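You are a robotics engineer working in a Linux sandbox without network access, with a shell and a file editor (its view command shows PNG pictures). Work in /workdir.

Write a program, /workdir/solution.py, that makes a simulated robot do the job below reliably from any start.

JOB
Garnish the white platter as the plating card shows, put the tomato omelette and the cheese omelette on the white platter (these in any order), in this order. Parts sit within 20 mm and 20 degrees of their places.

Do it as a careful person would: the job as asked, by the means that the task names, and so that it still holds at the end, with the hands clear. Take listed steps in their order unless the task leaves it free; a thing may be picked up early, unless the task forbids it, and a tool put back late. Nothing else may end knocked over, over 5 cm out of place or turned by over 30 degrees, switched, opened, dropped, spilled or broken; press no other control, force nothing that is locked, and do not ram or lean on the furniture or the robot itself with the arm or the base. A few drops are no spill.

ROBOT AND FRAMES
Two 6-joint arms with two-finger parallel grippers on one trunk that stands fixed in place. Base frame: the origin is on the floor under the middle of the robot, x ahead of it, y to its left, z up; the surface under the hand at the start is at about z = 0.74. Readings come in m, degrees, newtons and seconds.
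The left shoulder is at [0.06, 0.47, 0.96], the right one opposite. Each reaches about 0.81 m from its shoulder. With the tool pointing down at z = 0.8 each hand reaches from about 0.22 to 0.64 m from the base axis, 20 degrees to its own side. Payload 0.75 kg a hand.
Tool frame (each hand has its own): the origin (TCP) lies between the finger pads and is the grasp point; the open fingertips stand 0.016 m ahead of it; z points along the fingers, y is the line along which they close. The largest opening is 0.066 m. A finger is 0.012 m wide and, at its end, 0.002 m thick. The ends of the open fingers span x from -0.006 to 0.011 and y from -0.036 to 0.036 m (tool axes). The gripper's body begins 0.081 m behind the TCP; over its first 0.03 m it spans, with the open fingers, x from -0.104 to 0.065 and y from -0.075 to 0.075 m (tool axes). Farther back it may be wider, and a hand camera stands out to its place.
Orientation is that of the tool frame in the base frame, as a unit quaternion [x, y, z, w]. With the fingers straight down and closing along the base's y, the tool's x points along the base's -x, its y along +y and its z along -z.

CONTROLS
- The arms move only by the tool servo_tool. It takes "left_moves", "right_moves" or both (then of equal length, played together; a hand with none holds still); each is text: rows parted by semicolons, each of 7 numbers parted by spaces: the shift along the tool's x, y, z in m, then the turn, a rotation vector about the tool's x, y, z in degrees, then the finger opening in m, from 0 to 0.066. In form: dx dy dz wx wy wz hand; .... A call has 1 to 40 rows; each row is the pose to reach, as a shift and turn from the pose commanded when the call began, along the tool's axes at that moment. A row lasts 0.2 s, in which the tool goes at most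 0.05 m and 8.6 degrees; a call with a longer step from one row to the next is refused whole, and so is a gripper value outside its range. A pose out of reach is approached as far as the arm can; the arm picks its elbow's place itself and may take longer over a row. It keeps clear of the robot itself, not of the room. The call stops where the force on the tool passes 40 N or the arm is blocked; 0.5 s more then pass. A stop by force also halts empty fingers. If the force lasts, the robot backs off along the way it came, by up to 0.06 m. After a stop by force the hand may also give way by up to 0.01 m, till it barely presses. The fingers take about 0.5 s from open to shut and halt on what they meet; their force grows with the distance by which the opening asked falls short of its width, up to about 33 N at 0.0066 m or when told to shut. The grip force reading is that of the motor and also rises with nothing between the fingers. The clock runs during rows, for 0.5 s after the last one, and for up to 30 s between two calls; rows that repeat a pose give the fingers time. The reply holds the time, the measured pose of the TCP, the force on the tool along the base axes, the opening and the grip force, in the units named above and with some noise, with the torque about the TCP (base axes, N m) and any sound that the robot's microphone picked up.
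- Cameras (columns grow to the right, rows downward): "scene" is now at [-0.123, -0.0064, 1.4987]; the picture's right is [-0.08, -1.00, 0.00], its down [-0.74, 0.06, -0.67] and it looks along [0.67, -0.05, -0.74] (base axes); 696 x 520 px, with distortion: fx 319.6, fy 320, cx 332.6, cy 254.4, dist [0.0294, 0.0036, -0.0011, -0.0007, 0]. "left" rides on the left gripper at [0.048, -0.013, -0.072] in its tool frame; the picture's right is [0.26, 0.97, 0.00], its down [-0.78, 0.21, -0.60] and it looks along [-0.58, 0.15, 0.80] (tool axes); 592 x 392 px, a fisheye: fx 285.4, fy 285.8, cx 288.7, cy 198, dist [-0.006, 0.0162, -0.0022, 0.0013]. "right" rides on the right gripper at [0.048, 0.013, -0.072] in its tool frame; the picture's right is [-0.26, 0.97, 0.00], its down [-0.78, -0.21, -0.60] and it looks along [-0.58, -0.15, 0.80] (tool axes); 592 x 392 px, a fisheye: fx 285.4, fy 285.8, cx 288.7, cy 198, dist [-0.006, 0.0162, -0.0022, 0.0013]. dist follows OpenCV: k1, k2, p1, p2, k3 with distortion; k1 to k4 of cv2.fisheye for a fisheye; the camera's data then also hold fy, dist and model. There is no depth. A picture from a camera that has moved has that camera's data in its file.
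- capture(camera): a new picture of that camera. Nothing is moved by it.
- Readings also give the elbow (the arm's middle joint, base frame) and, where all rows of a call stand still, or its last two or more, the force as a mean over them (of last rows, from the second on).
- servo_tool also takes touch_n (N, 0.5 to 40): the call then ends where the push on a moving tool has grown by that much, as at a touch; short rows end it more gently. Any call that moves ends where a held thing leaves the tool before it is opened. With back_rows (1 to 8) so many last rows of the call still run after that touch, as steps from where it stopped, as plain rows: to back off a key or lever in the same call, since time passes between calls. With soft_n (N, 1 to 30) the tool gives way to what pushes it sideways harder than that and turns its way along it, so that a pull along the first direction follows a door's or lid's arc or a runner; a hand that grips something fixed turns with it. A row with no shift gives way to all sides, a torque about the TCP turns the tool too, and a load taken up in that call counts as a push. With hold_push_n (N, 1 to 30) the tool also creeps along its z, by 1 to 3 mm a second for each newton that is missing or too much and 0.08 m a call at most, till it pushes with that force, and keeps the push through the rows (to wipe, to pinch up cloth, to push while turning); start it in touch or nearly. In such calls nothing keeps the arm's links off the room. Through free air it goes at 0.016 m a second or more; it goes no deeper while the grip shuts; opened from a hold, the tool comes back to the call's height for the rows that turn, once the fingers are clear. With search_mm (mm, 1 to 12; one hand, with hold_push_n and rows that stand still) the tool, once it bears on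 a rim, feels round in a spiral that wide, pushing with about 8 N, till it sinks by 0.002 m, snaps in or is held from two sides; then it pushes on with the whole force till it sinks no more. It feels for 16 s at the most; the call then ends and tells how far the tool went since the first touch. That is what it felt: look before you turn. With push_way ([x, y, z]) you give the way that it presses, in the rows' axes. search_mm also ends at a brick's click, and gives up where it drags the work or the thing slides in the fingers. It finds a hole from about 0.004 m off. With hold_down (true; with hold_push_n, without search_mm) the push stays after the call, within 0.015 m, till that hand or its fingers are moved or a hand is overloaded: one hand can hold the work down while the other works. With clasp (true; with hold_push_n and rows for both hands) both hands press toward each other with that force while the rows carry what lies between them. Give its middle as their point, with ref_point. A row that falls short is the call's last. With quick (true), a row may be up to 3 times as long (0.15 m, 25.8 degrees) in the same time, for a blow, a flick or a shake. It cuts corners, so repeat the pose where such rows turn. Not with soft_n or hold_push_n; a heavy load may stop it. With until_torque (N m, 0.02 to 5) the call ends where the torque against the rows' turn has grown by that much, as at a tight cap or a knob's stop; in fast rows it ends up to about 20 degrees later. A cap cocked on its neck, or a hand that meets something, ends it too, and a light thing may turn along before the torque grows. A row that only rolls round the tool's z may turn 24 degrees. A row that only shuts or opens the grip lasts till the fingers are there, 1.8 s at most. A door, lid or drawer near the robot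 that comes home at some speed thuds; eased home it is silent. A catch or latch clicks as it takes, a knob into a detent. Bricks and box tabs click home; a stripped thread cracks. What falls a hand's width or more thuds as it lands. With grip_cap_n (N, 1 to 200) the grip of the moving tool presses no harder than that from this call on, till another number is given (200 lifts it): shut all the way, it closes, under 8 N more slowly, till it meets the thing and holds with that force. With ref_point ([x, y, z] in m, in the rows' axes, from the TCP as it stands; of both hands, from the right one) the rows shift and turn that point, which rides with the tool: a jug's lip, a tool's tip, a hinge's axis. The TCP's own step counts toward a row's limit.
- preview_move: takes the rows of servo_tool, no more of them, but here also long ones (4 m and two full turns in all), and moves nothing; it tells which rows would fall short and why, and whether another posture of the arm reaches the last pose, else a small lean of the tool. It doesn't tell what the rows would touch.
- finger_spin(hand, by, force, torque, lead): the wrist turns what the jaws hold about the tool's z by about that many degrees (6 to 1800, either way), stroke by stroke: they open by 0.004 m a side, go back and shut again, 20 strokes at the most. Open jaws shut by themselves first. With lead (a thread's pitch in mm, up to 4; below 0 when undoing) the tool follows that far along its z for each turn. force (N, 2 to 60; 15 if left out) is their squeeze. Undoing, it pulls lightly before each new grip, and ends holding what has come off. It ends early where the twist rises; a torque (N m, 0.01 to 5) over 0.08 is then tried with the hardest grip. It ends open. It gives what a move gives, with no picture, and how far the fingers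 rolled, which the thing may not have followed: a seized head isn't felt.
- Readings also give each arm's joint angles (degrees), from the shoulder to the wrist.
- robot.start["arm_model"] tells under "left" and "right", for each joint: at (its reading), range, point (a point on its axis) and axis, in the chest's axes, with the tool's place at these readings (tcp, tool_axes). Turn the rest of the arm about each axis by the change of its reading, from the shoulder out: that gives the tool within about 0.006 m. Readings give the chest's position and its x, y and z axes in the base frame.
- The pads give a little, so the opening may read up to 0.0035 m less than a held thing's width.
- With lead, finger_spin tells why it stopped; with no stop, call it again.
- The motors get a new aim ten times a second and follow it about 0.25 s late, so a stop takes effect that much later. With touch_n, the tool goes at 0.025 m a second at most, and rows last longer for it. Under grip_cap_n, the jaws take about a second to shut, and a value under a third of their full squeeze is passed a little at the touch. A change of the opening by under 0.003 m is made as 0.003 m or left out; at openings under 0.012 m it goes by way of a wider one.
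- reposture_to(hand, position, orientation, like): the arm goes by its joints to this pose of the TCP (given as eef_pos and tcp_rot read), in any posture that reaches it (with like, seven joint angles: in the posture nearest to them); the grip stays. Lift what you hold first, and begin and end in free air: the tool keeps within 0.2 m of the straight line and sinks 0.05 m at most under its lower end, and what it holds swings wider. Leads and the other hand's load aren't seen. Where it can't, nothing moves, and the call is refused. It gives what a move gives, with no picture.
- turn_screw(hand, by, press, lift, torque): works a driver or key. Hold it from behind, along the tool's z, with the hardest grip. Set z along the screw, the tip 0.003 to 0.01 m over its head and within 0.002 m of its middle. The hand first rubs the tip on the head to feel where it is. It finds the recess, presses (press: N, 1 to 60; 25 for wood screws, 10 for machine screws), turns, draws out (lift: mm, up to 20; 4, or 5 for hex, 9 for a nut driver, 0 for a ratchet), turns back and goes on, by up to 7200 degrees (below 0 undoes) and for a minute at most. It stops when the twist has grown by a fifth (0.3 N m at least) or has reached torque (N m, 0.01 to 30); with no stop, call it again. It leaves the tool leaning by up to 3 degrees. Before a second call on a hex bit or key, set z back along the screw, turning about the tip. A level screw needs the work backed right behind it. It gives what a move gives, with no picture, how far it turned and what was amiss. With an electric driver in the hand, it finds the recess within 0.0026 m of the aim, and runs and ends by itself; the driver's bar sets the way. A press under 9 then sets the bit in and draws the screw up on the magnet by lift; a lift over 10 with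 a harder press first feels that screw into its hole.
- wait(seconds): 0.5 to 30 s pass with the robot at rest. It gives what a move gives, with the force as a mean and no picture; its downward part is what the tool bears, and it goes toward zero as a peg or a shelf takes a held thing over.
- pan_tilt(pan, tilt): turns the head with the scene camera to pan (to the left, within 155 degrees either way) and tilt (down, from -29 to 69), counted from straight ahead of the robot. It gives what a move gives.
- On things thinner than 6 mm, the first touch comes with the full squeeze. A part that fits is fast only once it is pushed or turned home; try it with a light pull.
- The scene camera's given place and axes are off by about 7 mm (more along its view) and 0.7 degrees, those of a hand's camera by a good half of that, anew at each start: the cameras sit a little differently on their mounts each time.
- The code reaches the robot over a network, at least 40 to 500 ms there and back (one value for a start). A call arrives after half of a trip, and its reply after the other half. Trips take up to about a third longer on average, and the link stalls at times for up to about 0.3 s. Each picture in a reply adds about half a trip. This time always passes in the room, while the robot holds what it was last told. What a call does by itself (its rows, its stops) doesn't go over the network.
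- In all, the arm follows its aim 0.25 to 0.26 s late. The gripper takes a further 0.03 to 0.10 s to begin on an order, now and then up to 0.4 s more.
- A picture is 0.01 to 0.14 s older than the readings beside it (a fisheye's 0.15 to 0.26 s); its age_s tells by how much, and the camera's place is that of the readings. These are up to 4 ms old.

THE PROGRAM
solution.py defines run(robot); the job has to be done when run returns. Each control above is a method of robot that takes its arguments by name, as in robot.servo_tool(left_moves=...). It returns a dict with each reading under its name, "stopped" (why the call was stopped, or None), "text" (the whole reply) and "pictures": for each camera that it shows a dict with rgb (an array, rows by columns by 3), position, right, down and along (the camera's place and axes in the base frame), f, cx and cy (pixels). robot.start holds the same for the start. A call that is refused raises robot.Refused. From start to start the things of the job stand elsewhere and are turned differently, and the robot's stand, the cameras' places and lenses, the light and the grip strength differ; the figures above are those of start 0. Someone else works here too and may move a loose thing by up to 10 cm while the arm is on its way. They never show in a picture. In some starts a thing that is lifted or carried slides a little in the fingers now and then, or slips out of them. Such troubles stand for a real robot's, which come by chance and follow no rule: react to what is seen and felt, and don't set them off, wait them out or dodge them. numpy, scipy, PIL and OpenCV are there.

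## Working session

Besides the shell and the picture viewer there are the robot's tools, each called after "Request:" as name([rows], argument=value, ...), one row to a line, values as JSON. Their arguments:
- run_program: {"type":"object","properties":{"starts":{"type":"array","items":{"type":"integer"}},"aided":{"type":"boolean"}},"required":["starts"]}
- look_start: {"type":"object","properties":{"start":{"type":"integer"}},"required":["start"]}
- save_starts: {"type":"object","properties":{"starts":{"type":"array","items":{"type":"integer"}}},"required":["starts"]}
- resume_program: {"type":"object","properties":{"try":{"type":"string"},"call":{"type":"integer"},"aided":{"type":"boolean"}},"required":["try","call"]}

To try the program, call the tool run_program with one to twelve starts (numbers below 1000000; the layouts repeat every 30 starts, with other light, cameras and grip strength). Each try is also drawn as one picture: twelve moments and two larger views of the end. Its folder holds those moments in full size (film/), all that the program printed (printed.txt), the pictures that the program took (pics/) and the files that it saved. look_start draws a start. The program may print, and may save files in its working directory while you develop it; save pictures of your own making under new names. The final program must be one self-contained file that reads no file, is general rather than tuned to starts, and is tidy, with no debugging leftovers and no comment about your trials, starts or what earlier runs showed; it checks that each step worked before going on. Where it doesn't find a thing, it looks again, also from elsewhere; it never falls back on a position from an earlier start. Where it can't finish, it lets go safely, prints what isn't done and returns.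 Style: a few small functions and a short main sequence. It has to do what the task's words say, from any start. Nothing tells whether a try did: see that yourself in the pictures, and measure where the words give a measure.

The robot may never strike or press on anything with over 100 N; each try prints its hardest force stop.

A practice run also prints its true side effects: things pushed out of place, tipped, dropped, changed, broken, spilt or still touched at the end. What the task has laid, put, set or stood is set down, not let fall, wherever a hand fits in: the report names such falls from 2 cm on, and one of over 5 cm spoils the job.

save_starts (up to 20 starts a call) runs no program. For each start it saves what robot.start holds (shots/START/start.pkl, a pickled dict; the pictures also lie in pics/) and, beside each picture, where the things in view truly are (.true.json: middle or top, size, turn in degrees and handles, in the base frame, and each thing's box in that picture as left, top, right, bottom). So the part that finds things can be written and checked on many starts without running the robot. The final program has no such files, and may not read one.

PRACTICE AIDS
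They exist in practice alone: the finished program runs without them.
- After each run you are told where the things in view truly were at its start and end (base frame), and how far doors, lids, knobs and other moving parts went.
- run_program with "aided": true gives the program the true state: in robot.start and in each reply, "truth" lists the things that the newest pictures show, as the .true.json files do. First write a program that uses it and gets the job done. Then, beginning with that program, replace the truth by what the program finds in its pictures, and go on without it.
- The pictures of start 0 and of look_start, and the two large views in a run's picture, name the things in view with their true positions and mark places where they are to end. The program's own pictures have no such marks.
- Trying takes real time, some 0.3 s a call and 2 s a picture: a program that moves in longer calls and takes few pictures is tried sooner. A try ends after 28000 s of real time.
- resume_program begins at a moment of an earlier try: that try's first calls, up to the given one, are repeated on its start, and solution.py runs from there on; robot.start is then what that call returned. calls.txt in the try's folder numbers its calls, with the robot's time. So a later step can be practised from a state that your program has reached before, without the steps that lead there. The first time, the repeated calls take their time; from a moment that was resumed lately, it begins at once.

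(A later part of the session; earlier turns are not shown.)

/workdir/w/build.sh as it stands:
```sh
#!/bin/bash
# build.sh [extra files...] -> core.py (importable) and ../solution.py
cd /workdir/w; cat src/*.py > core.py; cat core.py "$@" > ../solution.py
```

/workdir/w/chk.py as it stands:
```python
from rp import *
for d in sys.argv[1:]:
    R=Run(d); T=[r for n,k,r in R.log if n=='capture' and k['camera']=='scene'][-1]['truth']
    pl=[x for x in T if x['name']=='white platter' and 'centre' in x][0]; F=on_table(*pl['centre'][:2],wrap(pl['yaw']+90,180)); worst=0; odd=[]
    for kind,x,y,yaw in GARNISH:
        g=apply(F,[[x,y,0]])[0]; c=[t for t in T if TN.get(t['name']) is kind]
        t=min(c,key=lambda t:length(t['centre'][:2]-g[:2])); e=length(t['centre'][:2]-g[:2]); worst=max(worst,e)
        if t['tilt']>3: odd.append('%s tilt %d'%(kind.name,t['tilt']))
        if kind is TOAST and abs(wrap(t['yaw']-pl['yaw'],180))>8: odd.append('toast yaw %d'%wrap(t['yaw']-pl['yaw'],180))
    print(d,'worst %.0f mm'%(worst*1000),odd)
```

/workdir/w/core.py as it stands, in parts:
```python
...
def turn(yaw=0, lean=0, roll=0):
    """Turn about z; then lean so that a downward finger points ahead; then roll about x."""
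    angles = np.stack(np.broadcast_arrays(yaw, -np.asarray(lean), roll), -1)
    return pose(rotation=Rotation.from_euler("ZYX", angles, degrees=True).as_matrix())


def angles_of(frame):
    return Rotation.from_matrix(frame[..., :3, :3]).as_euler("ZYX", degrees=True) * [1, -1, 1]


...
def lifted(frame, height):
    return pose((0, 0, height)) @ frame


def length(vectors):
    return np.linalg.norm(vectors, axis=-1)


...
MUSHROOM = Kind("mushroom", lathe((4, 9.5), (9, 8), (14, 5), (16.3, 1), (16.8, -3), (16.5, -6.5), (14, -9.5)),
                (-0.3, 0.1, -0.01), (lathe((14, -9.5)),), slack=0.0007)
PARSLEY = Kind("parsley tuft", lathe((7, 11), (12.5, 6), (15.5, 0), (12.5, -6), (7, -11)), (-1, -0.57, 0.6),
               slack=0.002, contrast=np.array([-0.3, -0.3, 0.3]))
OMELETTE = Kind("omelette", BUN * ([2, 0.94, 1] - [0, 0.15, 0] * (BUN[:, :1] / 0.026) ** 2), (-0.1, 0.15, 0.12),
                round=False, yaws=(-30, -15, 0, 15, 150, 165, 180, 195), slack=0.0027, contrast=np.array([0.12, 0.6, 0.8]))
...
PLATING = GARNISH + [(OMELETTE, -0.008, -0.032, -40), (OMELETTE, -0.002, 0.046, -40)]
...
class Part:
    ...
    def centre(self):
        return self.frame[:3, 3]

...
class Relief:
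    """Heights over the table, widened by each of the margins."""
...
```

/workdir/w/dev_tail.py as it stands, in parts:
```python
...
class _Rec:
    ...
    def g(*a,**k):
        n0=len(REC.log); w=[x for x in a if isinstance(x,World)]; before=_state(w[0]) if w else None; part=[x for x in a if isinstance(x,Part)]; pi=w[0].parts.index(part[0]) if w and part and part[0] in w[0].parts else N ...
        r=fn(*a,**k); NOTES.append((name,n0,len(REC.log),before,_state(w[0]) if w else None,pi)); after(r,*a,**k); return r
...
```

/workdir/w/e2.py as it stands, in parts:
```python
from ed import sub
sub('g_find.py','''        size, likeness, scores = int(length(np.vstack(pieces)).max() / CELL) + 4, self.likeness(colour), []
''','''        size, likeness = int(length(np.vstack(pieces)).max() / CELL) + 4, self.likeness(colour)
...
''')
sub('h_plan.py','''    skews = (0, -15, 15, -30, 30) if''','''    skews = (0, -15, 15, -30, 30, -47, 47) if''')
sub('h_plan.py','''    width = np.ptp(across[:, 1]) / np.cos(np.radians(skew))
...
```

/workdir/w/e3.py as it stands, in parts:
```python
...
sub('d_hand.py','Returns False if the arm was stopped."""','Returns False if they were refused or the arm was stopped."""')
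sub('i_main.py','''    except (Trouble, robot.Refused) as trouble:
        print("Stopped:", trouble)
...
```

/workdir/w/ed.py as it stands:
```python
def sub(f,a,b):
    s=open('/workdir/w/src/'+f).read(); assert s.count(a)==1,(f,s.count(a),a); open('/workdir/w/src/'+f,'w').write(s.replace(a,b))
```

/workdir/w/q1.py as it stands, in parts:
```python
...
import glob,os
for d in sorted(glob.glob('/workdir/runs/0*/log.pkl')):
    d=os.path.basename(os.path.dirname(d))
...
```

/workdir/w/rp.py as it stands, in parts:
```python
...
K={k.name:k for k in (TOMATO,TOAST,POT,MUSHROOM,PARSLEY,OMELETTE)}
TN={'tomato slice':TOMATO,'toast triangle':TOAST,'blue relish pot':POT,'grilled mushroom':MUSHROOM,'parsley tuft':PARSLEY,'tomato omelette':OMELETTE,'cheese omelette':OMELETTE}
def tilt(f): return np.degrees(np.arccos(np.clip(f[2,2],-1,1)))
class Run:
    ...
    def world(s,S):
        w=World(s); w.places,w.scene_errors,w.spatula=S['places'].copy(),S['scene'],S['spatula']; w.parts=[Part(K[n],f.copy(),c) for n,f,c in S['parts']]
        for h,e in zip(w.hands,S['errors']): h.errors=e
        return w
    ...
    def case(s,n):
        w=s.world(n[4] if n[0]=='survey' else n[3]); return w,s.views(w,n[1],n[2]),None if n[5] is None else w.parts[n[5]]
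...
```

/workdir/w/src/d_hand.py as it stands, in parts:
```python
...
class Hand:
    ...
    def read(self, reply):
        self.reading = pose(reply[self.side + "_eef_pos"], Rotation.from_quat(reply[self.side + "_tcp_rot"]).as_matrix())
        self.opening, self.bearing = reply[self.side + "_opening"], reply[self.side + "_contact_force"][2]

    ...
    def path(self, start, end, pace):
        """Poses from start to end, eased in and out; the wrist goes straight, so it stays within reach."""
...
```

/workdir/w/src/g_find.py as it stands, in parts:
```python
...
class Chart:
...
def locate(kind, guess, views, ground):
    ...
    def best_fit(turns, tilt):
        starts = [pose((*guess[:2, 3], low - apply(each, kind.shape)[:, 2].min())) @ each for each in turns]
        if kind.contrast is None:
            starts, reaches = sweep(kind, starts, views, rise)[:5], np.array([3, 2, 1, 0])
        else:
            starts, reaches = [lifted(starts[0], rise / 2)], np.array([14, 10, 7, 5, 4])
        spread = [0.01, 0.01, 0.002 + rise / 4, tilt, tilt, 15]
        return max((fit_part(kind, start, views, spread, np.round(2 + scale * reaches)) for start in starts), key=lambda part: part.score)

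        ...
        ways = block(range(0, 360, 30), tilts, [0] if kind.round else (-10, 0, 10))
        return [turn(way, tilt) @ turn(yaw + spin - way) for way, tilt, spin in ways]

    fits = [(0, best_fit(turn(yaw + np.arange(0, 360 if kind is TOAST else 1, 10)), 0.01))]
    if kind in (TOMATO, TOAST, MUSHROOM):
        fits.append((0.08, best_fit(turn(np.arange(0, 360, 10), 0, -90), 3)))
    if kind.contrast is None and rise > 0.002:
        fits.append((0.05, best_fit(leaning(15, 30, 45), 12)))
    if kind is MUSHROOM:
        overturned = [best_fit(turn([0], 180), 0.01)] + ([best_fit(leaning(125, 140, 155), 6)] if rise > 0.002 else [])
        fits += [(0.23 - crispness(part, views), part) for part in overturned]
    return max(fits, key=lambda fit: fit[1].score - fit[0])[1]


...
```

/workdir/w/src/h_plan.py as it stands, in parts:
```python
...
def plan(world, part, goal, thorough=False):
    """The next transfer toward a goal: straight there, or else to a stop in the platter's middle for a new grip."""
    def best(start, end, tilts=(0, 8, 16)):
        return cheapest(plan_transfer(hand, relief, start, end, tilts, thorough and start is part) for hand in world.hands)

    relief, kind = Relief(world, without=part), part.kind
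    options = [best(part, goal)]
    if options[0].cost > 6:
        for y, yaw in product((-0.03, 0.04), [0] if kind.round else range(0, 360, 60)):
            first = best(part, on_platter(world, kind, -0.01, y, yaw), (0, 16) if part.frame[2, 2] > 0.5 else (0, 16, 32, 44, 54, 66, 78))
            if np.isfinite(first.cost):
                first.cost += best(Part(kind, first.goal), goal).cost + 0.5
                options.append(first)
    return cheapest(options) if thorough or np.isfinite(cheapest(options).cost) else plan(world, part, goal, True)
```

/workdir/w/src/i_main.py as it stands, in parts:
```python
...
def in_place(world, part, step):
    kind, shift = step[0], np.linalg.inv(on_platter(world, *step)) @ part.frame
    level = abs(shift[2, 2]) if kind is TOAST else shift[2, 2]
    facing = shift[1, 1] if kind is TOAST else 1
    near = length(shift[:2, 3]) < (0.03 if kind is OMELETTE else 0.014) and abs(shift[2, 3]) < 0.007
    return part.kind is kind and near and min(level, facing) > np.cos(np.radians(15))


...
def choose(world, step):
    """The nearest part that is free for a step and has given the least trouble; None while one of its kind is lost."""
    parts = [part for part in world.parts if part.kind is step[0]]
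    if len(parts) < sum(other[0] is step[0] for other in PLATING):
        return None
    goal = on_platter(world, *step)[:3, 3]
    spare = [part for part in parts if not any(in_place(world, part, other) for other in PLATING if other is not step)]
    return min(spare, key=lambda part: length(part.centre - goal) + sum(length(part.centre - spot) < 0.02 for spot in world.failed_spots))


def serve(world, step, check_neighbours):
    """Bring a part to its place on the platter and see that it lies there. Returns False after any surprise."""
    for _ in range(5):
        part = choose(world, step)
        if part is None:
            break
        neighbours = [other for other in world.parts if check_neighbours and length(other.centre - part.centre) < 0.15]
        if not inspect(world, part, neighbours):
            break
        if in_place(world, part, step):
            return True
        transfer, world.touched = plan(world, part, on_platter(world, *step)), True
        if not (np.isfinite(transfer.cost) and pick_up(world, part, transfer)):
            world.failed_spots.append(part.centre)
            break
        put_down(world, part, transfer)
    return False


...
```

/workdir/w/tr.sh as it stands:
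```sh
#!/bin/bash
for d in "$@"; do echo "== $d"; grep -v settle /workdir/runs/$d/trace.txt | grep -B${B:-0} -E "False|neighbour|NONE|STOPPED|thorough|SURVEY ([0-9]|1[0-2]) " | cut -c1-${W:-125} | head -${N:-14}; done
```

View /workdir/w/m0.png

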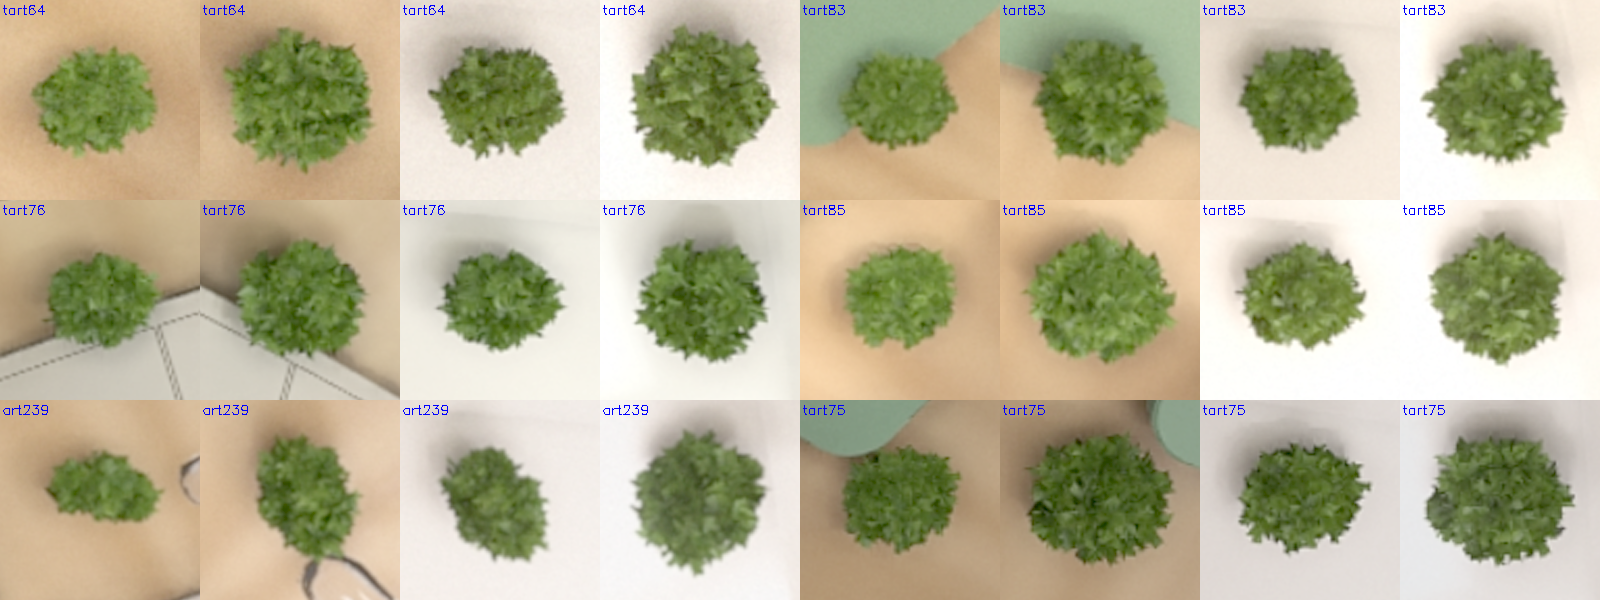

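```bash
cd /workdir/w; cat > e4.py <<'E'
from ed import sub
sub('g_find.py','''[lifted(starts[0], rise / 2)], np''','''[lifted(start, rise / 2) for start in starts], np''')
sub('g_find.py','''    if kind is MUSHROOM:
''','''    if kind is PARSLEY:
        fits.append((0.1, best_fit(turn(np.arange(0, 360, 60), 50), 10)))
    if kind is MUSHROOM:
''')
sub('i_main.py','''    spare = [part for part in parts if not any(in_place(world, part, other) for other in PLATING if other is not step)]
    return min(spare, key=lambda part: length(part.centre - goal) + sum(length(part.centre - spot) < 0.02 for spot in world.failed_spots))
''','''
    def drawback(part):
        taken = any(in_place(world, part, other) for other in PLATING if other is not step)
        return length(part.centre - goal) + 3.5 * taken + sum(length(part.centre - spot) < 0.02 for spot in world.failed_spots)

    return min(parts, key=drawback)
''')
sub('i_main.py','''    for _ in range(5):
        part = choose(world, step)
        if part is None:
            break
''','''    part = choose(world, step)
    for _ in range(5 if part else 0):
''')
sub('h_plan.py','''    if options[0].cost > 6:
''','''    if options[0].cost > (14 if kind is OMELETTE else 6):
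''')
E
python e4.py; ./build.sh dev_tail.py; cat > q3.py <<'E'
from rp import *
import glob,os
cv2.setNumThreads(1)
src=open('src/g_find.py').read().replace("return max(fits, key=lambda fit: fit[1].score - fit[0])[1]","return fits"); g=dict(vars(core)); exec(src,g)
def job(d):
    R=Run(d); out=[]
    for n in R.notes:
        if n[0]=='inspect' and n[4]['parts'][n[5]][0]=='parsley tuft':
            w,vs,p=R.case(n); T=[t for t in R.log[n[2]-1][2].get('truth') or [] if t['name']=='parsley tuft']
            if not T or length(T[0]['centre'][:2]-p.centre[:2])>.02: continue
            f=g['locate'](PARSLEY,p.frame,vs,Relief(w,without=p)); out.append((d,n[2],T[0]['tilt'],f[0][1].score,f[1][1].score,tilt(f[1][1].frame),angles_of(f[1][1].frame)[0]))
    return out
ds=[os.path.basename(os.path.dirname(x)) for x in sorted(glob.glob('/workdir/runs/0*/log.pkl'))]; ds=[d for d in ds if int(d[:3]) in (13,14,18,23,25)]
with Pool(2) as p: res=sum(p.map(job,ds,1),[])
flat=[r for r in res if r[2]<10 or r[2]>170]; print(len(flat),np.percentile([r[4]-r[3] for r in flat],[50,90,97,100]).round(2),np.percentile([r[5] for r in flat],[50,90,100]).round())
for r in res:
    if r not in flat or r[4]-r[3]>.04: print(r[:3],np.round(r[3:],2))
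E
timeout 570 python q3.py
```

```text
72 [-0.05 -0.02 -0.01 -0.01] [48. 52. 55.]
('013_start65', 319, 35) [  0.72   0.9   56.34 179.34]
('018_start73', 329, 47) [  0.73   0.88  48.77 -65.61]
('023_start81', 435, 39) [ 0.79  0.9  45.93 63.93]
('025_start111', 345, 39) [  0.8    0.91  51.01 115.13]
('025_start239', 514, 132) [  0.59   0.76  53.53 175.92]
('025_start239', 570, 132) [  0.64   0.81  52.32 120.39]
('025_start239', 593, 132) [  0.76   0.9   51.74 116.31]
```

```bash
cd /workdir/w; sed -i 's/fits.append((0.1, best_fit(turn(np.arange(0, 360, 60), 50), 10)))/fits.append((0.05, best_fit(turn(np.arange(0, 360, 60), 45), 10)))/' src/g_find.py; ./build.sh dev_tail.py; grep -n "60), 45" ../solution.py
```

```text
804:        fits.append((0.05, best_fit(turn(np.arange(0, 360, 60), 45), 10)))
```

Request:
run_program(starts=[174,204,234,95,103,107,141,269,94,99], aided=true)

```text
start 174: the program ran to its end; ended at 900 s after 546 calls; force stops 0; side effects: none; picture: runs/026_start174/film.png
truly, at the start (base frame, m): white platter middle [0.502, -0.06, 0.748], turned -86.0 degrees; tomato slice middle [0.527, -0.303, 0.758], turned 65.0 degrees; tomato slice middle [0.473, -0.445, 0.758], turned 129.0 degrees; tomato slice middle [0.401, -0.445, 0.758], turned 13.0 degrees; tomato slice middle [0.619, -0.297, 0.758], turned 38.0 degrees; grilled mushroom middle [0.426, -0.241, 0.753], turned -1.0 degrees; grilled mushroom middle [0.421, -0.531, 0.75], turned 160.0 degrees; grilled mushroom middle [0.409, -0.333, 0.762], turned 55.0 degrees; toast triangle middle [0.497, -0.53, 0.747], turned 111.0 degrees; toast triangle middle [0.623, -0.376, 0.759], turned 171.0 degrees; blue relish pot middle [0.658, -0.51, 0.753], turned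 96.0 degrees; parsley tuft middle [0.741, -0.457, 0.751], turned -166.0 degrees; tomato omelette middle [0.555, 0.296, 0.787]; white platter top [0.502, -0.06, 0.746], turned -86.0 degrees; cheese omelette middle [0.555, 0.193, 0.788]; green garnish board middle [0.555, -0.375, 0.746], turned -90.0 degrees
truly, at the end (base frame, m): white platter middle [0.501, -0.06, 0.748], turned -86.0 degrees; tomato slice middle [0.52, 0.056, 0.752], turned 33.0 degrees; tomato slice middle [0.47, 0.053, 0.752], turned 120.0 degrees; tomato slice middle [0.421, 0.05, 0.752], turned -8.0 degrees; tomato slice middle [0.57, 0.059, 0.752], turned 33.0 degrees; grilled mushroom middle [0.524, -0.174, 0.756], turned 31.0 degrees; grilled mushroom middle [0.432, -0.18, 0.756], turned 146.0 degrees; grilled mushroom middle [0.48, -0.175, 0.756], turned 62.0 degrees; toast triangle middle [0.584, -0.094, 0.753], turned 93.0 degrees; toast triangle middle [0.58, -0.018, 0.753], turned 86.0 degrees; blue relish pot middle [0.581, -0.166, 0.759], turned 96.0 degrees; parsley tuft middle [0.417, -0.062, 0.757], turned -147.0 degrees; tomato omelette middle [0.498, -0.016, 0.757]; white platter top [0.501, -0.06, 0.746], turned -86.0 degrees; cheese omelette middle [0.498, -0.094, 0.757]; stoneware mixing bowl middle [0.52, 0.65, 0.945], turned 90.0 degrees
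truly, parts that move: omelette iron lid turns from 0 (shut) to 104 (open) degrees: 104 at the start, 104 to 104 on the way, 104 at the end
The platter is ready.
calls 546 {'survey': 3, 'pick_up': 15, 'put_down': 15} 663s 292 MB

start 204: the program ran to its end; ended at 1058 s after 632 calls; force stops 0; side effects: none; picture: runs/026_start204/film.png
truly, at the start (base frame, m): white platter middle [0.502, -0.06, 0.748], turned -86.0 degrees; tomato slice middle [0.527, -0.303, 0.758], turned 65.0 degrees; tomato slice middle [0.473, -0.445, 0.758], turned 129.0 degrees; tomato slice middle [0.401, -0.445, 0.758], turned 13.0 degrees; tomato slice middle [0.619, -0.297, 0.758], turned 38.0 degrees; grilled mushroom middle [0.426, -0.241, 0.753], turned -1.0 degrees; grilled mushroom middle [0.421, -0.531, 0.75], turned 160.0 degrees; grilled mushroom middle [0.409, -0.333, 0.762], turned 55.0 degrees; toast triangle middle [0.497, -0.53, 0.747], turned 111.0 degrees; toast triangle middle [0.623, -0.376, 0.759], turned 171.0 degrees; blue relish pot middle [0.658, -0.51, 0.753], turned 96.0 degrees; parsley tuft middle [0.741, -0.457, 0.751], turned -166.0 degrees; tomato omelette middle [0.555, 0.296, 0.787]; white platter top [0.502, -0.06, 0.746], turned -86.0 degrees; cheese omelette middle [0.555, 0.193, 0.788]; green garnish board middle [0.555, -0.375, 0.746], turned -90.0 degrees
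truly, at the end (base frame, m): white platter middle [0.501, -0.06, 0.748], turned -86.0 degrees; tomato slice middle [0.522, 0.056, 0.752], turned 31.0 degrees; tomato slice middle [0.473, 0.054, 0.752], turned 110.0 degrees; tomato slice middle [0.423, 0.051, 0.752], turned -21.0 degrees; tomato slice middle [0.571, 0.058, 0.752], turned 29.0 degrees; grilled mushroom middle [0.524, -0.177, 0.756], turned 34.0 degrees; grilled mushroom middle [0.433, -0.18, 0.756], turned 177.0 degrees; grilled mushroom middle [0.479, -0.178, 0.756], turned 51.0 degrees; toast triangle middle [0.584, -0.093, 0.753], turned 93.0 degrees; toast triangle middle [0.58, -0.014, 0.753], turned 85.0 degrees; blue relish pot middle [0.582, -0.167, 0.759], turned 83.0 degrees; parsley tuft middle [0.422, -0.062, 0.757], turned -145.0 degrees; tomato omelette middle [0.496, -0.016, 0.757]; white platter top [0.501, -0.06, 0.746], turned -86.0 degrees; cheese omelette middle [0.496, -0.094, 0.757]; stoneware mixing bowl middle [0.52, 0.65, 0.945], turned 90.0 degrees
truly, parts that move: omelette iron lid turns from 0 (shut) to 104 (open) degrees: 104 at the start, 104 to 104 on the way, 104 at the end
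The platter is ready.
calls 632 {'survey': 4, 'pick_up': 16, 'put_down': 16} 763s 292 MB

start 234: the program ran to its end; ended at 960 s after 566 calls; force stops 0; side effects: none; picture: runs/026_start234/film.png
truly, at the start (base frame, m): white platter middle [0.502, -0.06, 0.748], turned -86.0 degrees; tomato slice middle [0.527, -0.303, 0.758], turned 65.0 degrees; tomato slice middle [0.473, -0.445, 0.758], turned 129.0 degrees; tomato slice middle [0.401, -0.445, 0.758], turned 13.0 degrees; tomato slice middle [0.619, -0.297, 0.758], turned 38.0 degrees; grilled mushroom middle [0.426, -0.241, 0.753], turned -1.0 degrees; grilled mushroom middle [0.421, -0.531, 0.75], turned 160.0 degrees; grilled mushroom middle [0.409, -0.333, 0.762], turned 55.0 degrees; toast triangle middle [0.497, -0.53, 0.747], turned 111.0 degrees; toast triangle middle [0.623, -0.376, 0.759], turned 171.0 degrees; blue relish pot middle [0.658, -0.51, 0.753], turned 96.0 degrees; parsley tuft middle [0.741, -0.457, 0.751], turned -166.0 degrees; tomato omelette middle [0.555, 0.296, 0.787]; white platter top [0.502, -0.06, 0.746], turned -86.0 degrees; cheese omelette middle [0.555, 0.193, 0.788]; green garnish board middle [0.555, -0.375, 0.746], turned -90.0 degrees
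truly, at the end (base frame, m): white platter middle [0.5, -0.061, 0.748], turned -87.0 degrees; tomato slice middle [0.521, 0.057, 0.752], turned 52.0 degrees; tomato slice middle [0.471, 0.053, 0.752], turned 113.0 degrees; tomato slice middle [0.421, 0.051, 0.752], turned -12.0 degrees; tomato slice middle [0.571, 0.059, 0.752], turned 6.0 degrees; grilled mushroom middle [0.525, -0.173, 0.756], turned 33.0 degrees; grilled mushroom middle [0.432, -0.18, 0.756], turned 152.0 degrees; grilled mushroom middle [0.48, -0.175, 0.756], turned 66.0 degrees; toast triangle middle [0.582, -0.094, 0.753], turned 91.0 degrees; toast triangle middle [0.578, -0.017, 0.753], turned 85.0 degrees; blue relish pot middle [0.582, -0.166, 0.759], turned 90.0 degrees; parsley tuft middle [0.419, -0.061, 0.757], turned -146.0 degrees; tomato omelette middle [0.497, -0.019, 0.757]; white platter top [0.5, -0.061, 0.746], turned -87.0 degrees; cheese omelette middle [0.493, -0.094, 0.757]; stoneware mixing bowl middle [0.52, 0.65, 0.945], turned 90.0 degrees
truly, parts that move: omelette iron lid turns from 0 (shut) to 104 (open) degrees: 104 at the start, 104 to 104 on the way, 104 at the end
The platter is ready.
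calls 566 {'survey': 3, 'pick_up': 15, 'put_down': 15} 698s 286 MB

start 95: the program ran to its end; ended at 920 s after 553 calls; force stops 0; side effects: none; picture: runs/026_start95/film.png
truly, at the start (base frame, m): white platter middle [0.42, -0.07, 0.748], turned -90.0 degrees; tomato slice middle [0.313, -0.316, 0.758], turned 166.0 degrees; tomato slice middle [0.303, -0.554, 0.746], turned -109.0 degrees; tomato slice middle [0.27, -0.396, 0.755], turned 66.0 degrees; tomato slice middle [0.382, -0.299, 0.758], turned -68.0 degrees; grilled mushroom middle [0.344, -0.379, 0.762], turned -173.0 degrees; grilled mushroom middle [0.555, -0.536, 0.75], turned -54.0 degrees; grilled mushroom middle [0.497, -0.434, 0.762], turned -103.0 degrees; toast triangle middle [0.424, -0.529, 0.747], turned 17.0 degrees; toast triangle middle [0.55, -0.296, 0.759], turned -108.0 degrees; blue relish pot middle [0.347, -0.439, 0.765], turned -10.0 degrees; parsley tuft middle [0.608, -0.382, 0.757], turned 150.0 degrees; tomato omelette middle [0.455, 0.296, 0.787]; white platter top [0.42, -0.07, 0.746], turned -90.0 degrees; cheese omelette middle [0.455, 0.193, 0.788]; green garnish board middle [0.436, -0.366, 0.746], turned -88.0 degrees
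truly, at the end (base frame, m): white platter middle [0.42, -0.07, 0.748], turned -90.0 degrees; tomato slice middle [0.446, 0.043, 0.752], turned 120.0 degrees; tomato slice middle [0.344, 0.042, 0.752], turned -123.0 degrees; tomato slice middle [0.398, 0.043, 0.752], turned -72.0 degrees; tomato slice middle [0.495, 0.042, 0.752], turned 7.0 degrees; grilled mushroom middle [0.436, -0.188, 0.756], turned -171.0 degrees; grilled mushroom middle [0.342, -0.188, 0.756], turned -68.0 degrees; grilled mushroom middle [0.39, -0.187, 0.756], turned -83.0 degrees; toast triangle middle [0.498, -0.111, 0.753], turned 89.0 degrees; toast triangle middle [0.5, -0.029, 0.753], turned 89.0 degrees; blue relish pot middle [0.492, -0.182, 0.759], turned -26.0 degrees; parsley tuft middle [0.332, -0.072, 0.757], turned 158.0 degrees; tomato omelette middle [0.419, -0.027, 0.757]; white platter top [0.42, -0.07, 0.746], turned -90.0 degrees; cheese omelette middle [0.411, -0.107, 0.757]; stoneware mixing bowl middle [0.42, 0.65, 0.945], turned 90.0 degrees
truly, parts that move: omelette iron lid turns from 0 (shut) to 104 (open) degrees: 104 at the start, 104 to 104 on the way, 104 at the end
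The platter is ready.
calls 553 {'survey': 4, 'pick_up': 13, 'put_down': 13} 690s 338 MB

start 103: the program ran to its end; ended at 1051 s after 582 calls; force stops 0; side effects: none; picture: runs/026_start103/film.png
truly, at the start (base frame, m): white platter middle [0.417, -0.057, 0.748], turned -88.0 degrees; tomato slice middle [0.345, -0.287, 0.758], turned -120.0 degrees; tomato slice middle [0.472, -0.551, 0.746], turned -65.0 degrees; tomato slice middle [0.336, -0.484, 0.756], turned 31.0 degrees; tomato slice middle [0.285, -0.365, 0.754], turned -84.0 degrees; grilled mushroom middle [0.569, -0.515, 0.75], turned -73.0 degrees; grilled mushroom middle [0.671, -0.418, 0.75], turned 154.0 degrees; grilled mushroom middle [0.582, -0.383, 0.762], turned 131.0 degrees; toast triangle middle [0.428, -0.337, 0.759], turned 157.0 degrees; toast triangle middle [0.586, -0.298, 0.759], turned -2.0 degrees; blue relish pot middle [0.487, -0.455, 0.765], turned -11.0 degrees; parsley tuft middle [0.413, -0.261, 0.757], turned -116.0 degrees; tomato omelette middle [0.455, 0.296, 0.787]; white platter top [0.417, -0.057, 0.746], turned -88.0 degrees; cheese omelette middle [0.455, 0.193, 0.788]; green garnish board middle [0.455, -0.375, 0.746], turned -90.0 degrees
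truly, at the end (base frame, m): white platter middle [0.417, -0.057, 0.748], turned -87.0 degrees; tomato slice middle [0.486, 0.058, 0.752], turned -58.0 degrees; tomato slice middle [0.389, 0.054, 0.752], turned -60.0 degrees; tomato slice middle [0.439, 0.057, 0.752], turned 137.0 degrees; tomato slice middle [0.339, 0.052, 0.752], turned -122.0 degrees; grilled mushroom middle [0.343, -0.176, 0.756], turned -104.0 degrees; grilled mushroom middle [0.391, -0.175, 0.756], turned 106.0 degrees; grilled mushroom middle [0.437, -0.174, 0.756], turned 143.0 degrees; toast triangle middle [0.496, -0.094, 0.753], turned 91.0 degrees; toast triangle middle [0.494, -0.015, 0.753], turned 91.0 degrees; blue relish pot middle [0.492, -0.166, 0.759], turned -13.0 degrees; parsley tuft middle [0.329, -0.06, 0.757], turned 150.0 degrees; tomato omelette middle [0.412, -0.012, 0.757]; white platter top [0.417, -0.057, 0.746], turned -87.0 degrees; cheese omelette middle [0.41, -0.09, 0.757]; stoneware mixing bowl middle [0.42, 0.65, 0.945], turned 90.0 degrees
truly, parts that move: omelette iron lid turns from 0 (shut) to 104 (open) degrees: 104 at the start, 104 to 104 on the way, 104 at the end
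The platter is ready.
calls 582 {'survey': 5, 'pick_up': 14, 'put_down': 13} 738s 346 MB

start 107: the program ran to its end; ended at 882 s after 490 calls; force stops 0; side effects: none; picture: runs/026_start107/film.png
truly, at the start (base frame, m): white platter middle [0.396, -0.068, 0.748], turned -89.0 degrees; tomato slice middle [0.279, -0.402, 0.753], turned -172.0 degrees; tomato slice middle [0.353, -0.376, 0.758], turned -88.0 degrees; tomato slice middle [0.355, -0.492, 0.754], turned 22.0 degrees; tomato slice middle [0.403, -0.307, 0.758], turned -70.0 degrees; grilled mushroom middle [0.543, -0.444, 0.762], turned 144.0 degrees; grilled mushroom middle [0.588, -0.229, 0.75], turned -173.0 degrees; grilled mushroom middle [0.283, -0.532, 0.75], turned 126.0 degrees; toast triangle middle [0.475, -0.33, 0.759], turned -82.0 degrees; toast triangle middle [0.646, -0.481, 0.747], turned -140.0 degrees; blue relish pot middle [0.514, -0.527, 0.753], turned -63.0 degrees; parsley tuft middle [0.626, -0.383, 0.757], turned 76.0 degrees; tomato omelette middle [0.455, 0.296, 0.787]; white platter top [0.396, -0.068, 0.746], turned -89.0 degrees; cheese omelette middle [0.455, 0.193, 0.788]; green garnish board middle [0.455, -0.375, 0.746], turned -90.0 degrees
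truly, at the end (base frame, m): white platter middle [0.394, -0.069, 0.748], turned -89.0 degrees; tomato slice middle [0.367, 0.045, 0.752], turned 136.0 degrees; tomato slice middle [0.417, 0.045, 0.752], turned -120.0 degrees; tomato slice middle [0.321, 0.045, 0.752], turned 1.0 degrees; tomato slice middle [0.467, 0.046, 0.752], turned -83.0 degrees; grilled mushroom middle [0.367, -0.183, 0.756], turned 141.0 degrees; grilled mushroom middle [0.412, -0.185, 0.756], turned 171.0 degrees; grilled mushroom middle [0.318, -0.186, 0.756], turned 129.0 degrees; toast triangle middle [0.475, -0.027, 0.753], turned 90.0 degrees; toast triangle middle [0.477, -0.107, 0.753], turned 91.0 degrees; blue relish pot middle [0.468, -0.179, 0.759], turned -49.0 degrees; parsley tuft middle [0.309, -0.069, 0.757], turned 90.0 degrees; tomato omelette middle [0.391, -0.023, 0.757]; white platter top [0.394, -0.069, 0.746], turned -89.0 degrees; cheese omelette middle [0.388, -0.102, 0.757]; stoneware mixing bowl middle [0.42, 0.65, 0.945], turned 90.0 degrees
truly, parts that move: omelette iron lid turns from 0 (shut) to 104 (open) degrees: 104 at the start, 104 to 104 on the way, 104 at the end
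The platter is ready.
calls 490 {'survey': 3, 'pick_up': 13, 'put_down': 13} 634s 355 MB

start 141: the program ran to its end; ended at 999 s after 564 calls; force stops 0; side effects: none; picture: runs/026_start141/film.png
truly, at the start (base frame, m): white platter middle [0.407, -0.08, 0.748], turned -90.0 degrees; tomato slice middle [0.498, -0.29, 0.758], turned -24.0 degrees; tomato slice middle [0.28, -0.386, 0.753], turned 154.0 degrees; tomato slice middle [0.475, -0.569, 0.746], turned 71.0 degrees; tomato slice middle [0.564, -0.528, 0.746], turned 68.0 degrees; grilled mushroom middle [0.414, -0.343, 0.762], turned -11.0 degrees; grilled mushroom middle [0.483, -0.458, 0.762], turned -62.0 degrees; grilled mushroom middle [0.411, -0.524, 0.75], turned 68.0 degrees; toast triangle middle [0.318, -0.484, 0.754], turned -143.0 degrees; toast triangle middle [0.588, -0.296, 0.759], turned 105.0 degrees; blue relish pot middle [0.67, -0.418, 0.753], turned -103.0 degrees; parsley tuft middle [0.573, -0.195, 0.757], turned 29.0 degrees; tomato omelette middle [0.455, 0.296, 0.787]; white platter top [0.407, -0.08, 0.746], turned -90.0 degrees; cheese omelette middle [0.455, 0.193, 0.788]; green garnish board middle [0.454, -0.372, 0.746], turned -91.0 degrees
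truly, at the end (base frame, m): white platter middle [0.407, -0.08, 0.748], turned -90.0 degrees; tomato slice middle [0.481, 0.033, 0.752], turned -27.0 degrees; tomato slice middle [0.33, 0.03, 0.752], turned 98.0 degrees; tomato slice middle [0.379, 0.031, 0.752], turned 96.0 degrees; tomato slice middle [0.429, 0.03, 0.752], turned 70.0 degrees; grilled mushroom middle [0.425, -0.196, 0.756], turned -4.0 degrees; grilled mushroom middle [0.376, -0.197, 0.756], turned -51.0 degrees; grilled mushroom middle [0.328, -0.197, 0.756], turned 66.0 degrees; toast triangle middle [0.486, -0.123, 0.753], turned 90.0 degrees; toast triangle middle [0.482, -0.042, 0.753], turned 89.0 degrees; blue relish pot middle [0.48, -0.191, 0.759], turned -96.0 degrees; parsley tuft middle [0.324, -0.08, 0.757], turned -15.0 degrees; tomato omelette middle [0.406, -0.035, 0.757]; white platter top [0.407, -0.08, 0.746], turned -90.0 degrees; cheese omelette middle [0.397, -0.111, 0.757]; stoneware mixing bowl middle [0.42, 0.65, 0.945], turned 90.0 degrees
truly, parts that move: omelette iron lid turns from 0 (shut) to 104 (open) degrees: 104 at the start, 104 to 104 on the way, 104 at the end
The platter is ready.
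calls 564 {'survey': 4, 'pick_up': 14, 'put_down': 13} 709s 365 MB

start 269: the program ran to its end; ended at 866 s after 542 calls; force stops 0; side effects: none; picture: runs/026_start269/film.png
truly, at the start (base frame, m): white platter middle [0.457, -0.055, 0.748], turned -94.0 degrees; tomato slice middle [0.332, -0.414, 0.753], turned 4.0 degrees; tomato slice middle [0.422, -0.373, 0.758], turned 133.0 degrees; tomato slice middle [0.386, -0.484, 0.756], turned -68.0 degrees; tomato slice middle [0.614, -0.543, 0.746], turned 104.0 degrees; grilled mushroom middle [0.64, -0.146, 0.762], turned -91.0 degrees; grilled mushroom middle [0.537, -0.238, 0.752], turned 171.0 degrees; grilled mushroom middle [0.531, -0.497, 0.75], turned -163.0 degrees; toast triangle middle [0.549, -0.328, 0.759], turned -169.0 degrees; toast triangle middle [0.701, -0.416, 0.747], turned 86.0 degrees; blue relish pot middle [0.578, -0.43, 0.765], turned 176.0 degrees; parsley tuft middle [0.648, -0.299, 0.763], turned -70.0 degrees; tomato omelette middle [0.505, 0.297, 0.787]; white platter top [0.457, -0.055, 0.746], turned -94.0 degrees; cheese omelette middle [0.505, 0.193, 0.788]; green garnish board middle [0.505, -0.375, 0.746], turned -90.0 degrees
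truly, at the end (base frame, m): white platter middle [0.457, -0.055, 0.748], turned -94.0 degrees; tomato slice middle [0.49, 0.055, 0.752], turned -86.0 degrees; tomato slice middle [0.539, 0.052, 0.752], turned 99.0 degrees; tomato slice middle [0.438, 0.058, 0.752], turned 44.0 degrees; tomato slice middle [0.388, 0.059, 0.752], turned 118.0 degrees; grilled mushroom middle [0.417, -0.171, 0.756], turned -153.0 degrees; grilled mushroom middle [0.464, -0.175, 0.756], turned 100.0 degrees; grilled mushroom middle [0.371, -0.168, 0.756], turned 134.0 degrees; toast triangle middle [0.538, -0.022, 0.753], turned 85.0 degrees; toast triangle middle [0.536, -0.101, 0.753], turned 85.0 degrees; blue relish pot middle [0.521, -0.172, 0.759], turned -179.0 degrees; parsley tuft middle [0.374, -0.05, 0.757], turned -78.0 degrees; tomato omelette middle [0.457, -0.012, 0.757]; white platter top [0.457, -0.055, 0.746], turned -94.0 degrees; cheese omelette middle [0.444, -0.089, 0.758]; stoneware mixing bowl middle [0.47, 0.65, 0.945], turned 90.0 degrees
truly, parts that move: omelette iron lid turns from 0 (shut) to 104 (open) degrees: 104 at the start, 104 to 104 on the way, 104 at the end
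The platter is ready.
calls 542 {'survey': 3, 'pick_up': 14, 'put_down': 14} 642s 323 MB

start 94: the program ran to its end; ended at 1195 s after 601 calls; force stops 0; side effects: none; picture: runs/026_start94/film.png
truly, at the start (base frame, m): white platter middle [0.398, -0.075, 0.748], turned -91.0 degrees; tomato slice middle [0.445, -0.355, 0.758], turned -118.0 degrees; tomato slice middle [0.377, -0.551, 0.746], turned 141.0 degrees; tomato slice middle [0.326, -0.365, 0.758], turned -83.0 degrees; tomato slice middle [0.471, -0.541, 0.746], turned -138.0 degrees; grilled mushroom middle [0.524, -0.429, 0.762], turned 105.0 degrees; grilled mushroom middle [0.374, -0.293, 0.762], turned 25.0 degrees; grilled mushroom middle [0.594, -0.234, 0.75], turned -101.0 degrees; toast triangle middle [0.513, -0.3, 0.759], turned 98.0 degrees; toast triangle middle [0.566, -0.148, 0.759], turned -96.0 degrees; blue relish pot middle [0.644, -0.476, 0.753], turned -13.0 degrees; parsley tuft middle [0.666, -0.396, 0.751], turned -87.0 degrees; tomato omelette middle [0.455, 0.296, 0.787]; white platter top [0.398, -0.075, 0.746], turned -91.0 degrees; cheese omelette middle [0.455, 0.193, 0.788]; green garnish board middle [0.455, -0.375, 0.746], turned -90.0 degrees
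truly, at the end (base frame, m): white platter middle [0.398, -0.075, 0.748], turned -91.0 degrees; tomato slice middle [0.473, 0.037, 0.752], turned -135.0 degrees; tomato slice middle [0.325, 0.038, 0.752], turned 140.0 degrees; tomato slice middle [0.424, 0.039, 0.752], turned -125.0 degrees; tomato slice middle [0.371, 0.036, 0.752], turned -118.0 degrees; grilled mushroom middle [0.319, -0.191, 0.756], turned 132.0 degrees; grilled mushroom middle [0.413, -0.19, 0.756], turned 25.0 degrees; grilled mushroom middle [0.366, -0.19, 0.756], turned -104.0 degrees; toast triangle middle [0.475, -0.117, 0.753], turned 89.0 degrees; toast triangle middle [0.475, -0.038, 0.753], turned 89.0 degrees; blue relish pot middle [0.466, -0.188, 0.759], turned -4.0 degrees; parsley tuft middle [0.312, -0.075, 0.757], turned -85.0 degrees; tomato omelette middle [0.397, -0.03, 0.757]; white platter top [0.398, -0.075, 0.746], turned -91.0 degrees; cheese omelette middle [0.39, -0.11, 0.757]; green garnish board middle [0.455, -0.375, 0.746], turned -90.0 degrees
truly, parts that move: omelette iron lid turns from 0 (shut) to 104 (open) degrees: 104 at the start, 104 to 104 on the way, 104 at the end
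The platter is ready.
calls 601 {'survey': 4, 'pick_up': 14, 'put_down': 14} 778s 333 MB

start 99: the program ran to its end; ended at 822 s after 495 calls; force stops 0; side effects: none; picture: runs/026_start99/film.png
truly, at the start (base frame, m): white platter middle [0.42, -0.07, 0.748], turned -90.0 degrees; tomato slice middle [0.446, -0.557, 0.746], turned 135.0 degrees; tomato slice middle [0.301, -0.268, 0.757], turned 8.0 degrees; tomato slice middle [0.335, -0.564, 0.746], turned -134.0 degrees; tomato slice middle [0.301, -0.356, 0.758], turned 122.0 degrees; grilled mushroom middle [0.607, -0.288, 0.762], turned 34.0 degrees; grilled mushroom middle [0.506, -0.273, 0.762], turned -41.0 degrees; grilled mushroom middle [0.611, -0.354, 0.762], turned 149.0 degrees; toast triangle middle [0.55, -0.531, 0.747], turned -73.0 degrees; toast triangle middle [0.651, -0.447, 0.751], turned -23.0 degrees; blue relish pot middle [0.547, -0.445, 0.765], turned -90.0 degrees; parsley tuft middle [0.495, -0.342, 0.763], turned -125.0 degrees; tomato omelette middle [0.455, 0.296, 0.787]; white platter top [0.42, -0.07, 0.746], turned -90.0 degrees; cheese omelette middle [0.455, 0.193, 0.788]; green garnish board middle [0.455, -0.375, 0.746], turned -90.0 degrees
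truly, at the end (base frame, m): white platter middle [0.42, -0.07, 0.748], turned -90.0 degrees; tomato slice middle [0.394, 0.043, 0.752], turned 149.0 degrees; tomato slice middle [0.495, 0.044, 0.752], turned -57.0 degrees; tomato slice middle [0.344, 0.043, 0.752], turned -155.0 degrees; tomato slice middle [0.445, 0.044, 0.752], turned 79.0 degrees; grilled mushroom middle [0.389, -0.187, 0.756], turned 37.0 degrees; grilled mushroom middle [0.438, -0.185, 0.756], turned -56.0 degrees; grilled mushroom middle [0.34, -0.189, 0.756], turned -156.0 degrees; toast triangle middle [0.498, -0.111, 0.753], turned 90.0 degrees; toast triangle middle [0.501, -0.031, 0.753], turned 91.0 degrees; blue relish pot middle [0.492, -0.181, 0.759], turned -77.0 degrees; parsley tuft middle [0.337, -0.069, 0.757], turned -141.0 degrees; tomato omelette middle [0.417, -0.028, 0.757]; white platter top [0.42, -0.07, 0.746], turned -90.0 degrees; cheese omelette middle [0.41, -0.104, 0.757]; stoneware mixing bowl middle [0.42, 0.65, 0.945], turned 90.0 degrees
truly, parts that move: omelette iron lid turns from 0 (shut) to 104 (open) degrees: 104 at the start, 104 to 104 on the way, 104 at the end
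The platter is ready.
calls 495 {'survey': 3, 'pick_up': 13, 'put_down': 13} 645s 341 MB
```

```bash
cd /workdir/w; R="026_start174 026_start204 026_start234 026_start95 026_start103 026_start107 026_start141 026_start269 026_start94 026_start99"; python chk.py $R; N=8 ./tr.sh $R; grep -v settle ../runs/026_start94/trace.txt | grep -A9 -m1 -E "inspect toast.* t(8|9)[0-9]" | cut -c1-130; grep -v settle ../runs/026_start204/trace.txt | grep -E "mushroom|toast" | cut -c1-100
```

```text
026_start174 worst 5 mm []
026_start204 worst 7 mm ['toast yaw -9']
026_start234 worst 7 mm []
026_start95 worst 3 mm []
026_start103 worst 4 mm []
026_start107 worst 5 mm []
026_start141 worst 6 mm []
026_start269 worst 4 mm []
026_start94 worst 5 mm ['parsley tuft tilt 180']
026_start99 worst 3 mm []
== 026_start174
 102     neighbour omelette 0.36 [561 192 787] t0 y140
== 026_start204
 197   STOPPED stopped in row 7 (right hand): the held thing left the tool; the commanded pose is now the measured one
 201   put False
 205 inspect toast triangle False 0.94 [494 -92 754] t0 y-56
== 026_start234
  97     neighbour omelette 0.46 [561 191 788] t0 y139
== 026_start95
  74 inspect tomato slice False 0.95 [ 307 -314  759] t0 y3
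== 026_start103
  43 inspect tomato slice False 0.87 [ 347 -283  761] t0 y0
--
 112   STOPPED stopped in row 3 (right hand): the held thing left the tool; the commanded pose is now the measured one
 114   pick False open 0.0 width 43.2
== 026_start107
== 026_start141
  87   STOPPED stopped in row 4 (right hand): the held thing left the tool; the commanded pose is now the measured one
  89   pick False open 0.0 width 43.2
== 026_start269
== 026_start94
 159 inspect toast triangle False 0.74 [ 258 -157  761] t0 y-89
== 026_start99
 201 inspect toast triangle True 0.94 [ 572 -139  758] t90 y85
 201   plan r c22.6 pick [ 572 -144  771] [-95  -8   0] o34 | place [ 55  -6 -46] o24 goal [ 391 -100  753] t0 y-119
 207     hover 0.83 [-0.3  1.2  0. ]
 217   pick True open 13.1 width 14.0
 226   put True
 230 inspect toast triangle True 0.93 [376 -91 752] t0 y-119
 230   plan r c2.8 pick [378 -88 764] [60  0  0] o58 | place [91  8  0] o48 goal [481 -29 753] t0 y-89
 233     hover 1.01 [ 0.8  0.6 -0. ]
 243   pick True open 38.0 width 38.5
 253   put True
 162 inspect toast triangle True 1.06 [ 623 -379  759] t0 y-9
 189 inspect toast triangle True 0.94 [494 -92 754] t0 y-56
 205 inspect toast triangle False 0.94 [494 -92 754] t0 y-56
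 247 inspect toast triangle True 1.01 [544 -56 753] t0 y-100
 273 inspect toast triangle True 0.99 [581 -17 753] t0 y-95
 277 inspect toast triangle True 0.90 [ 495 -532  746] t0 y-69
 293 inspect toast triangle True 1.05 [585 -96 752] t0 y-86
 330 inspect mushroom True 0.95 [ 426 -246  753] t132 y-1
 355 inspect mushroom True 0.93 [495 -34 755] t0 y93
 384 inspect mushroom True 0.85 [ 525 -180  755] t0 y47
 390 inspect mushroom True 0.88 [ 408 -337  761] t0 y0
 413 inspect mushroom True 0.88 [ 480 -181  756] t0 y21
 419 inspect mushroom True 0.81 [ 419 -533  748] t0 y1
 442 inspect mushroom True 0.86 [ 433 -184  755] t0 y47
```

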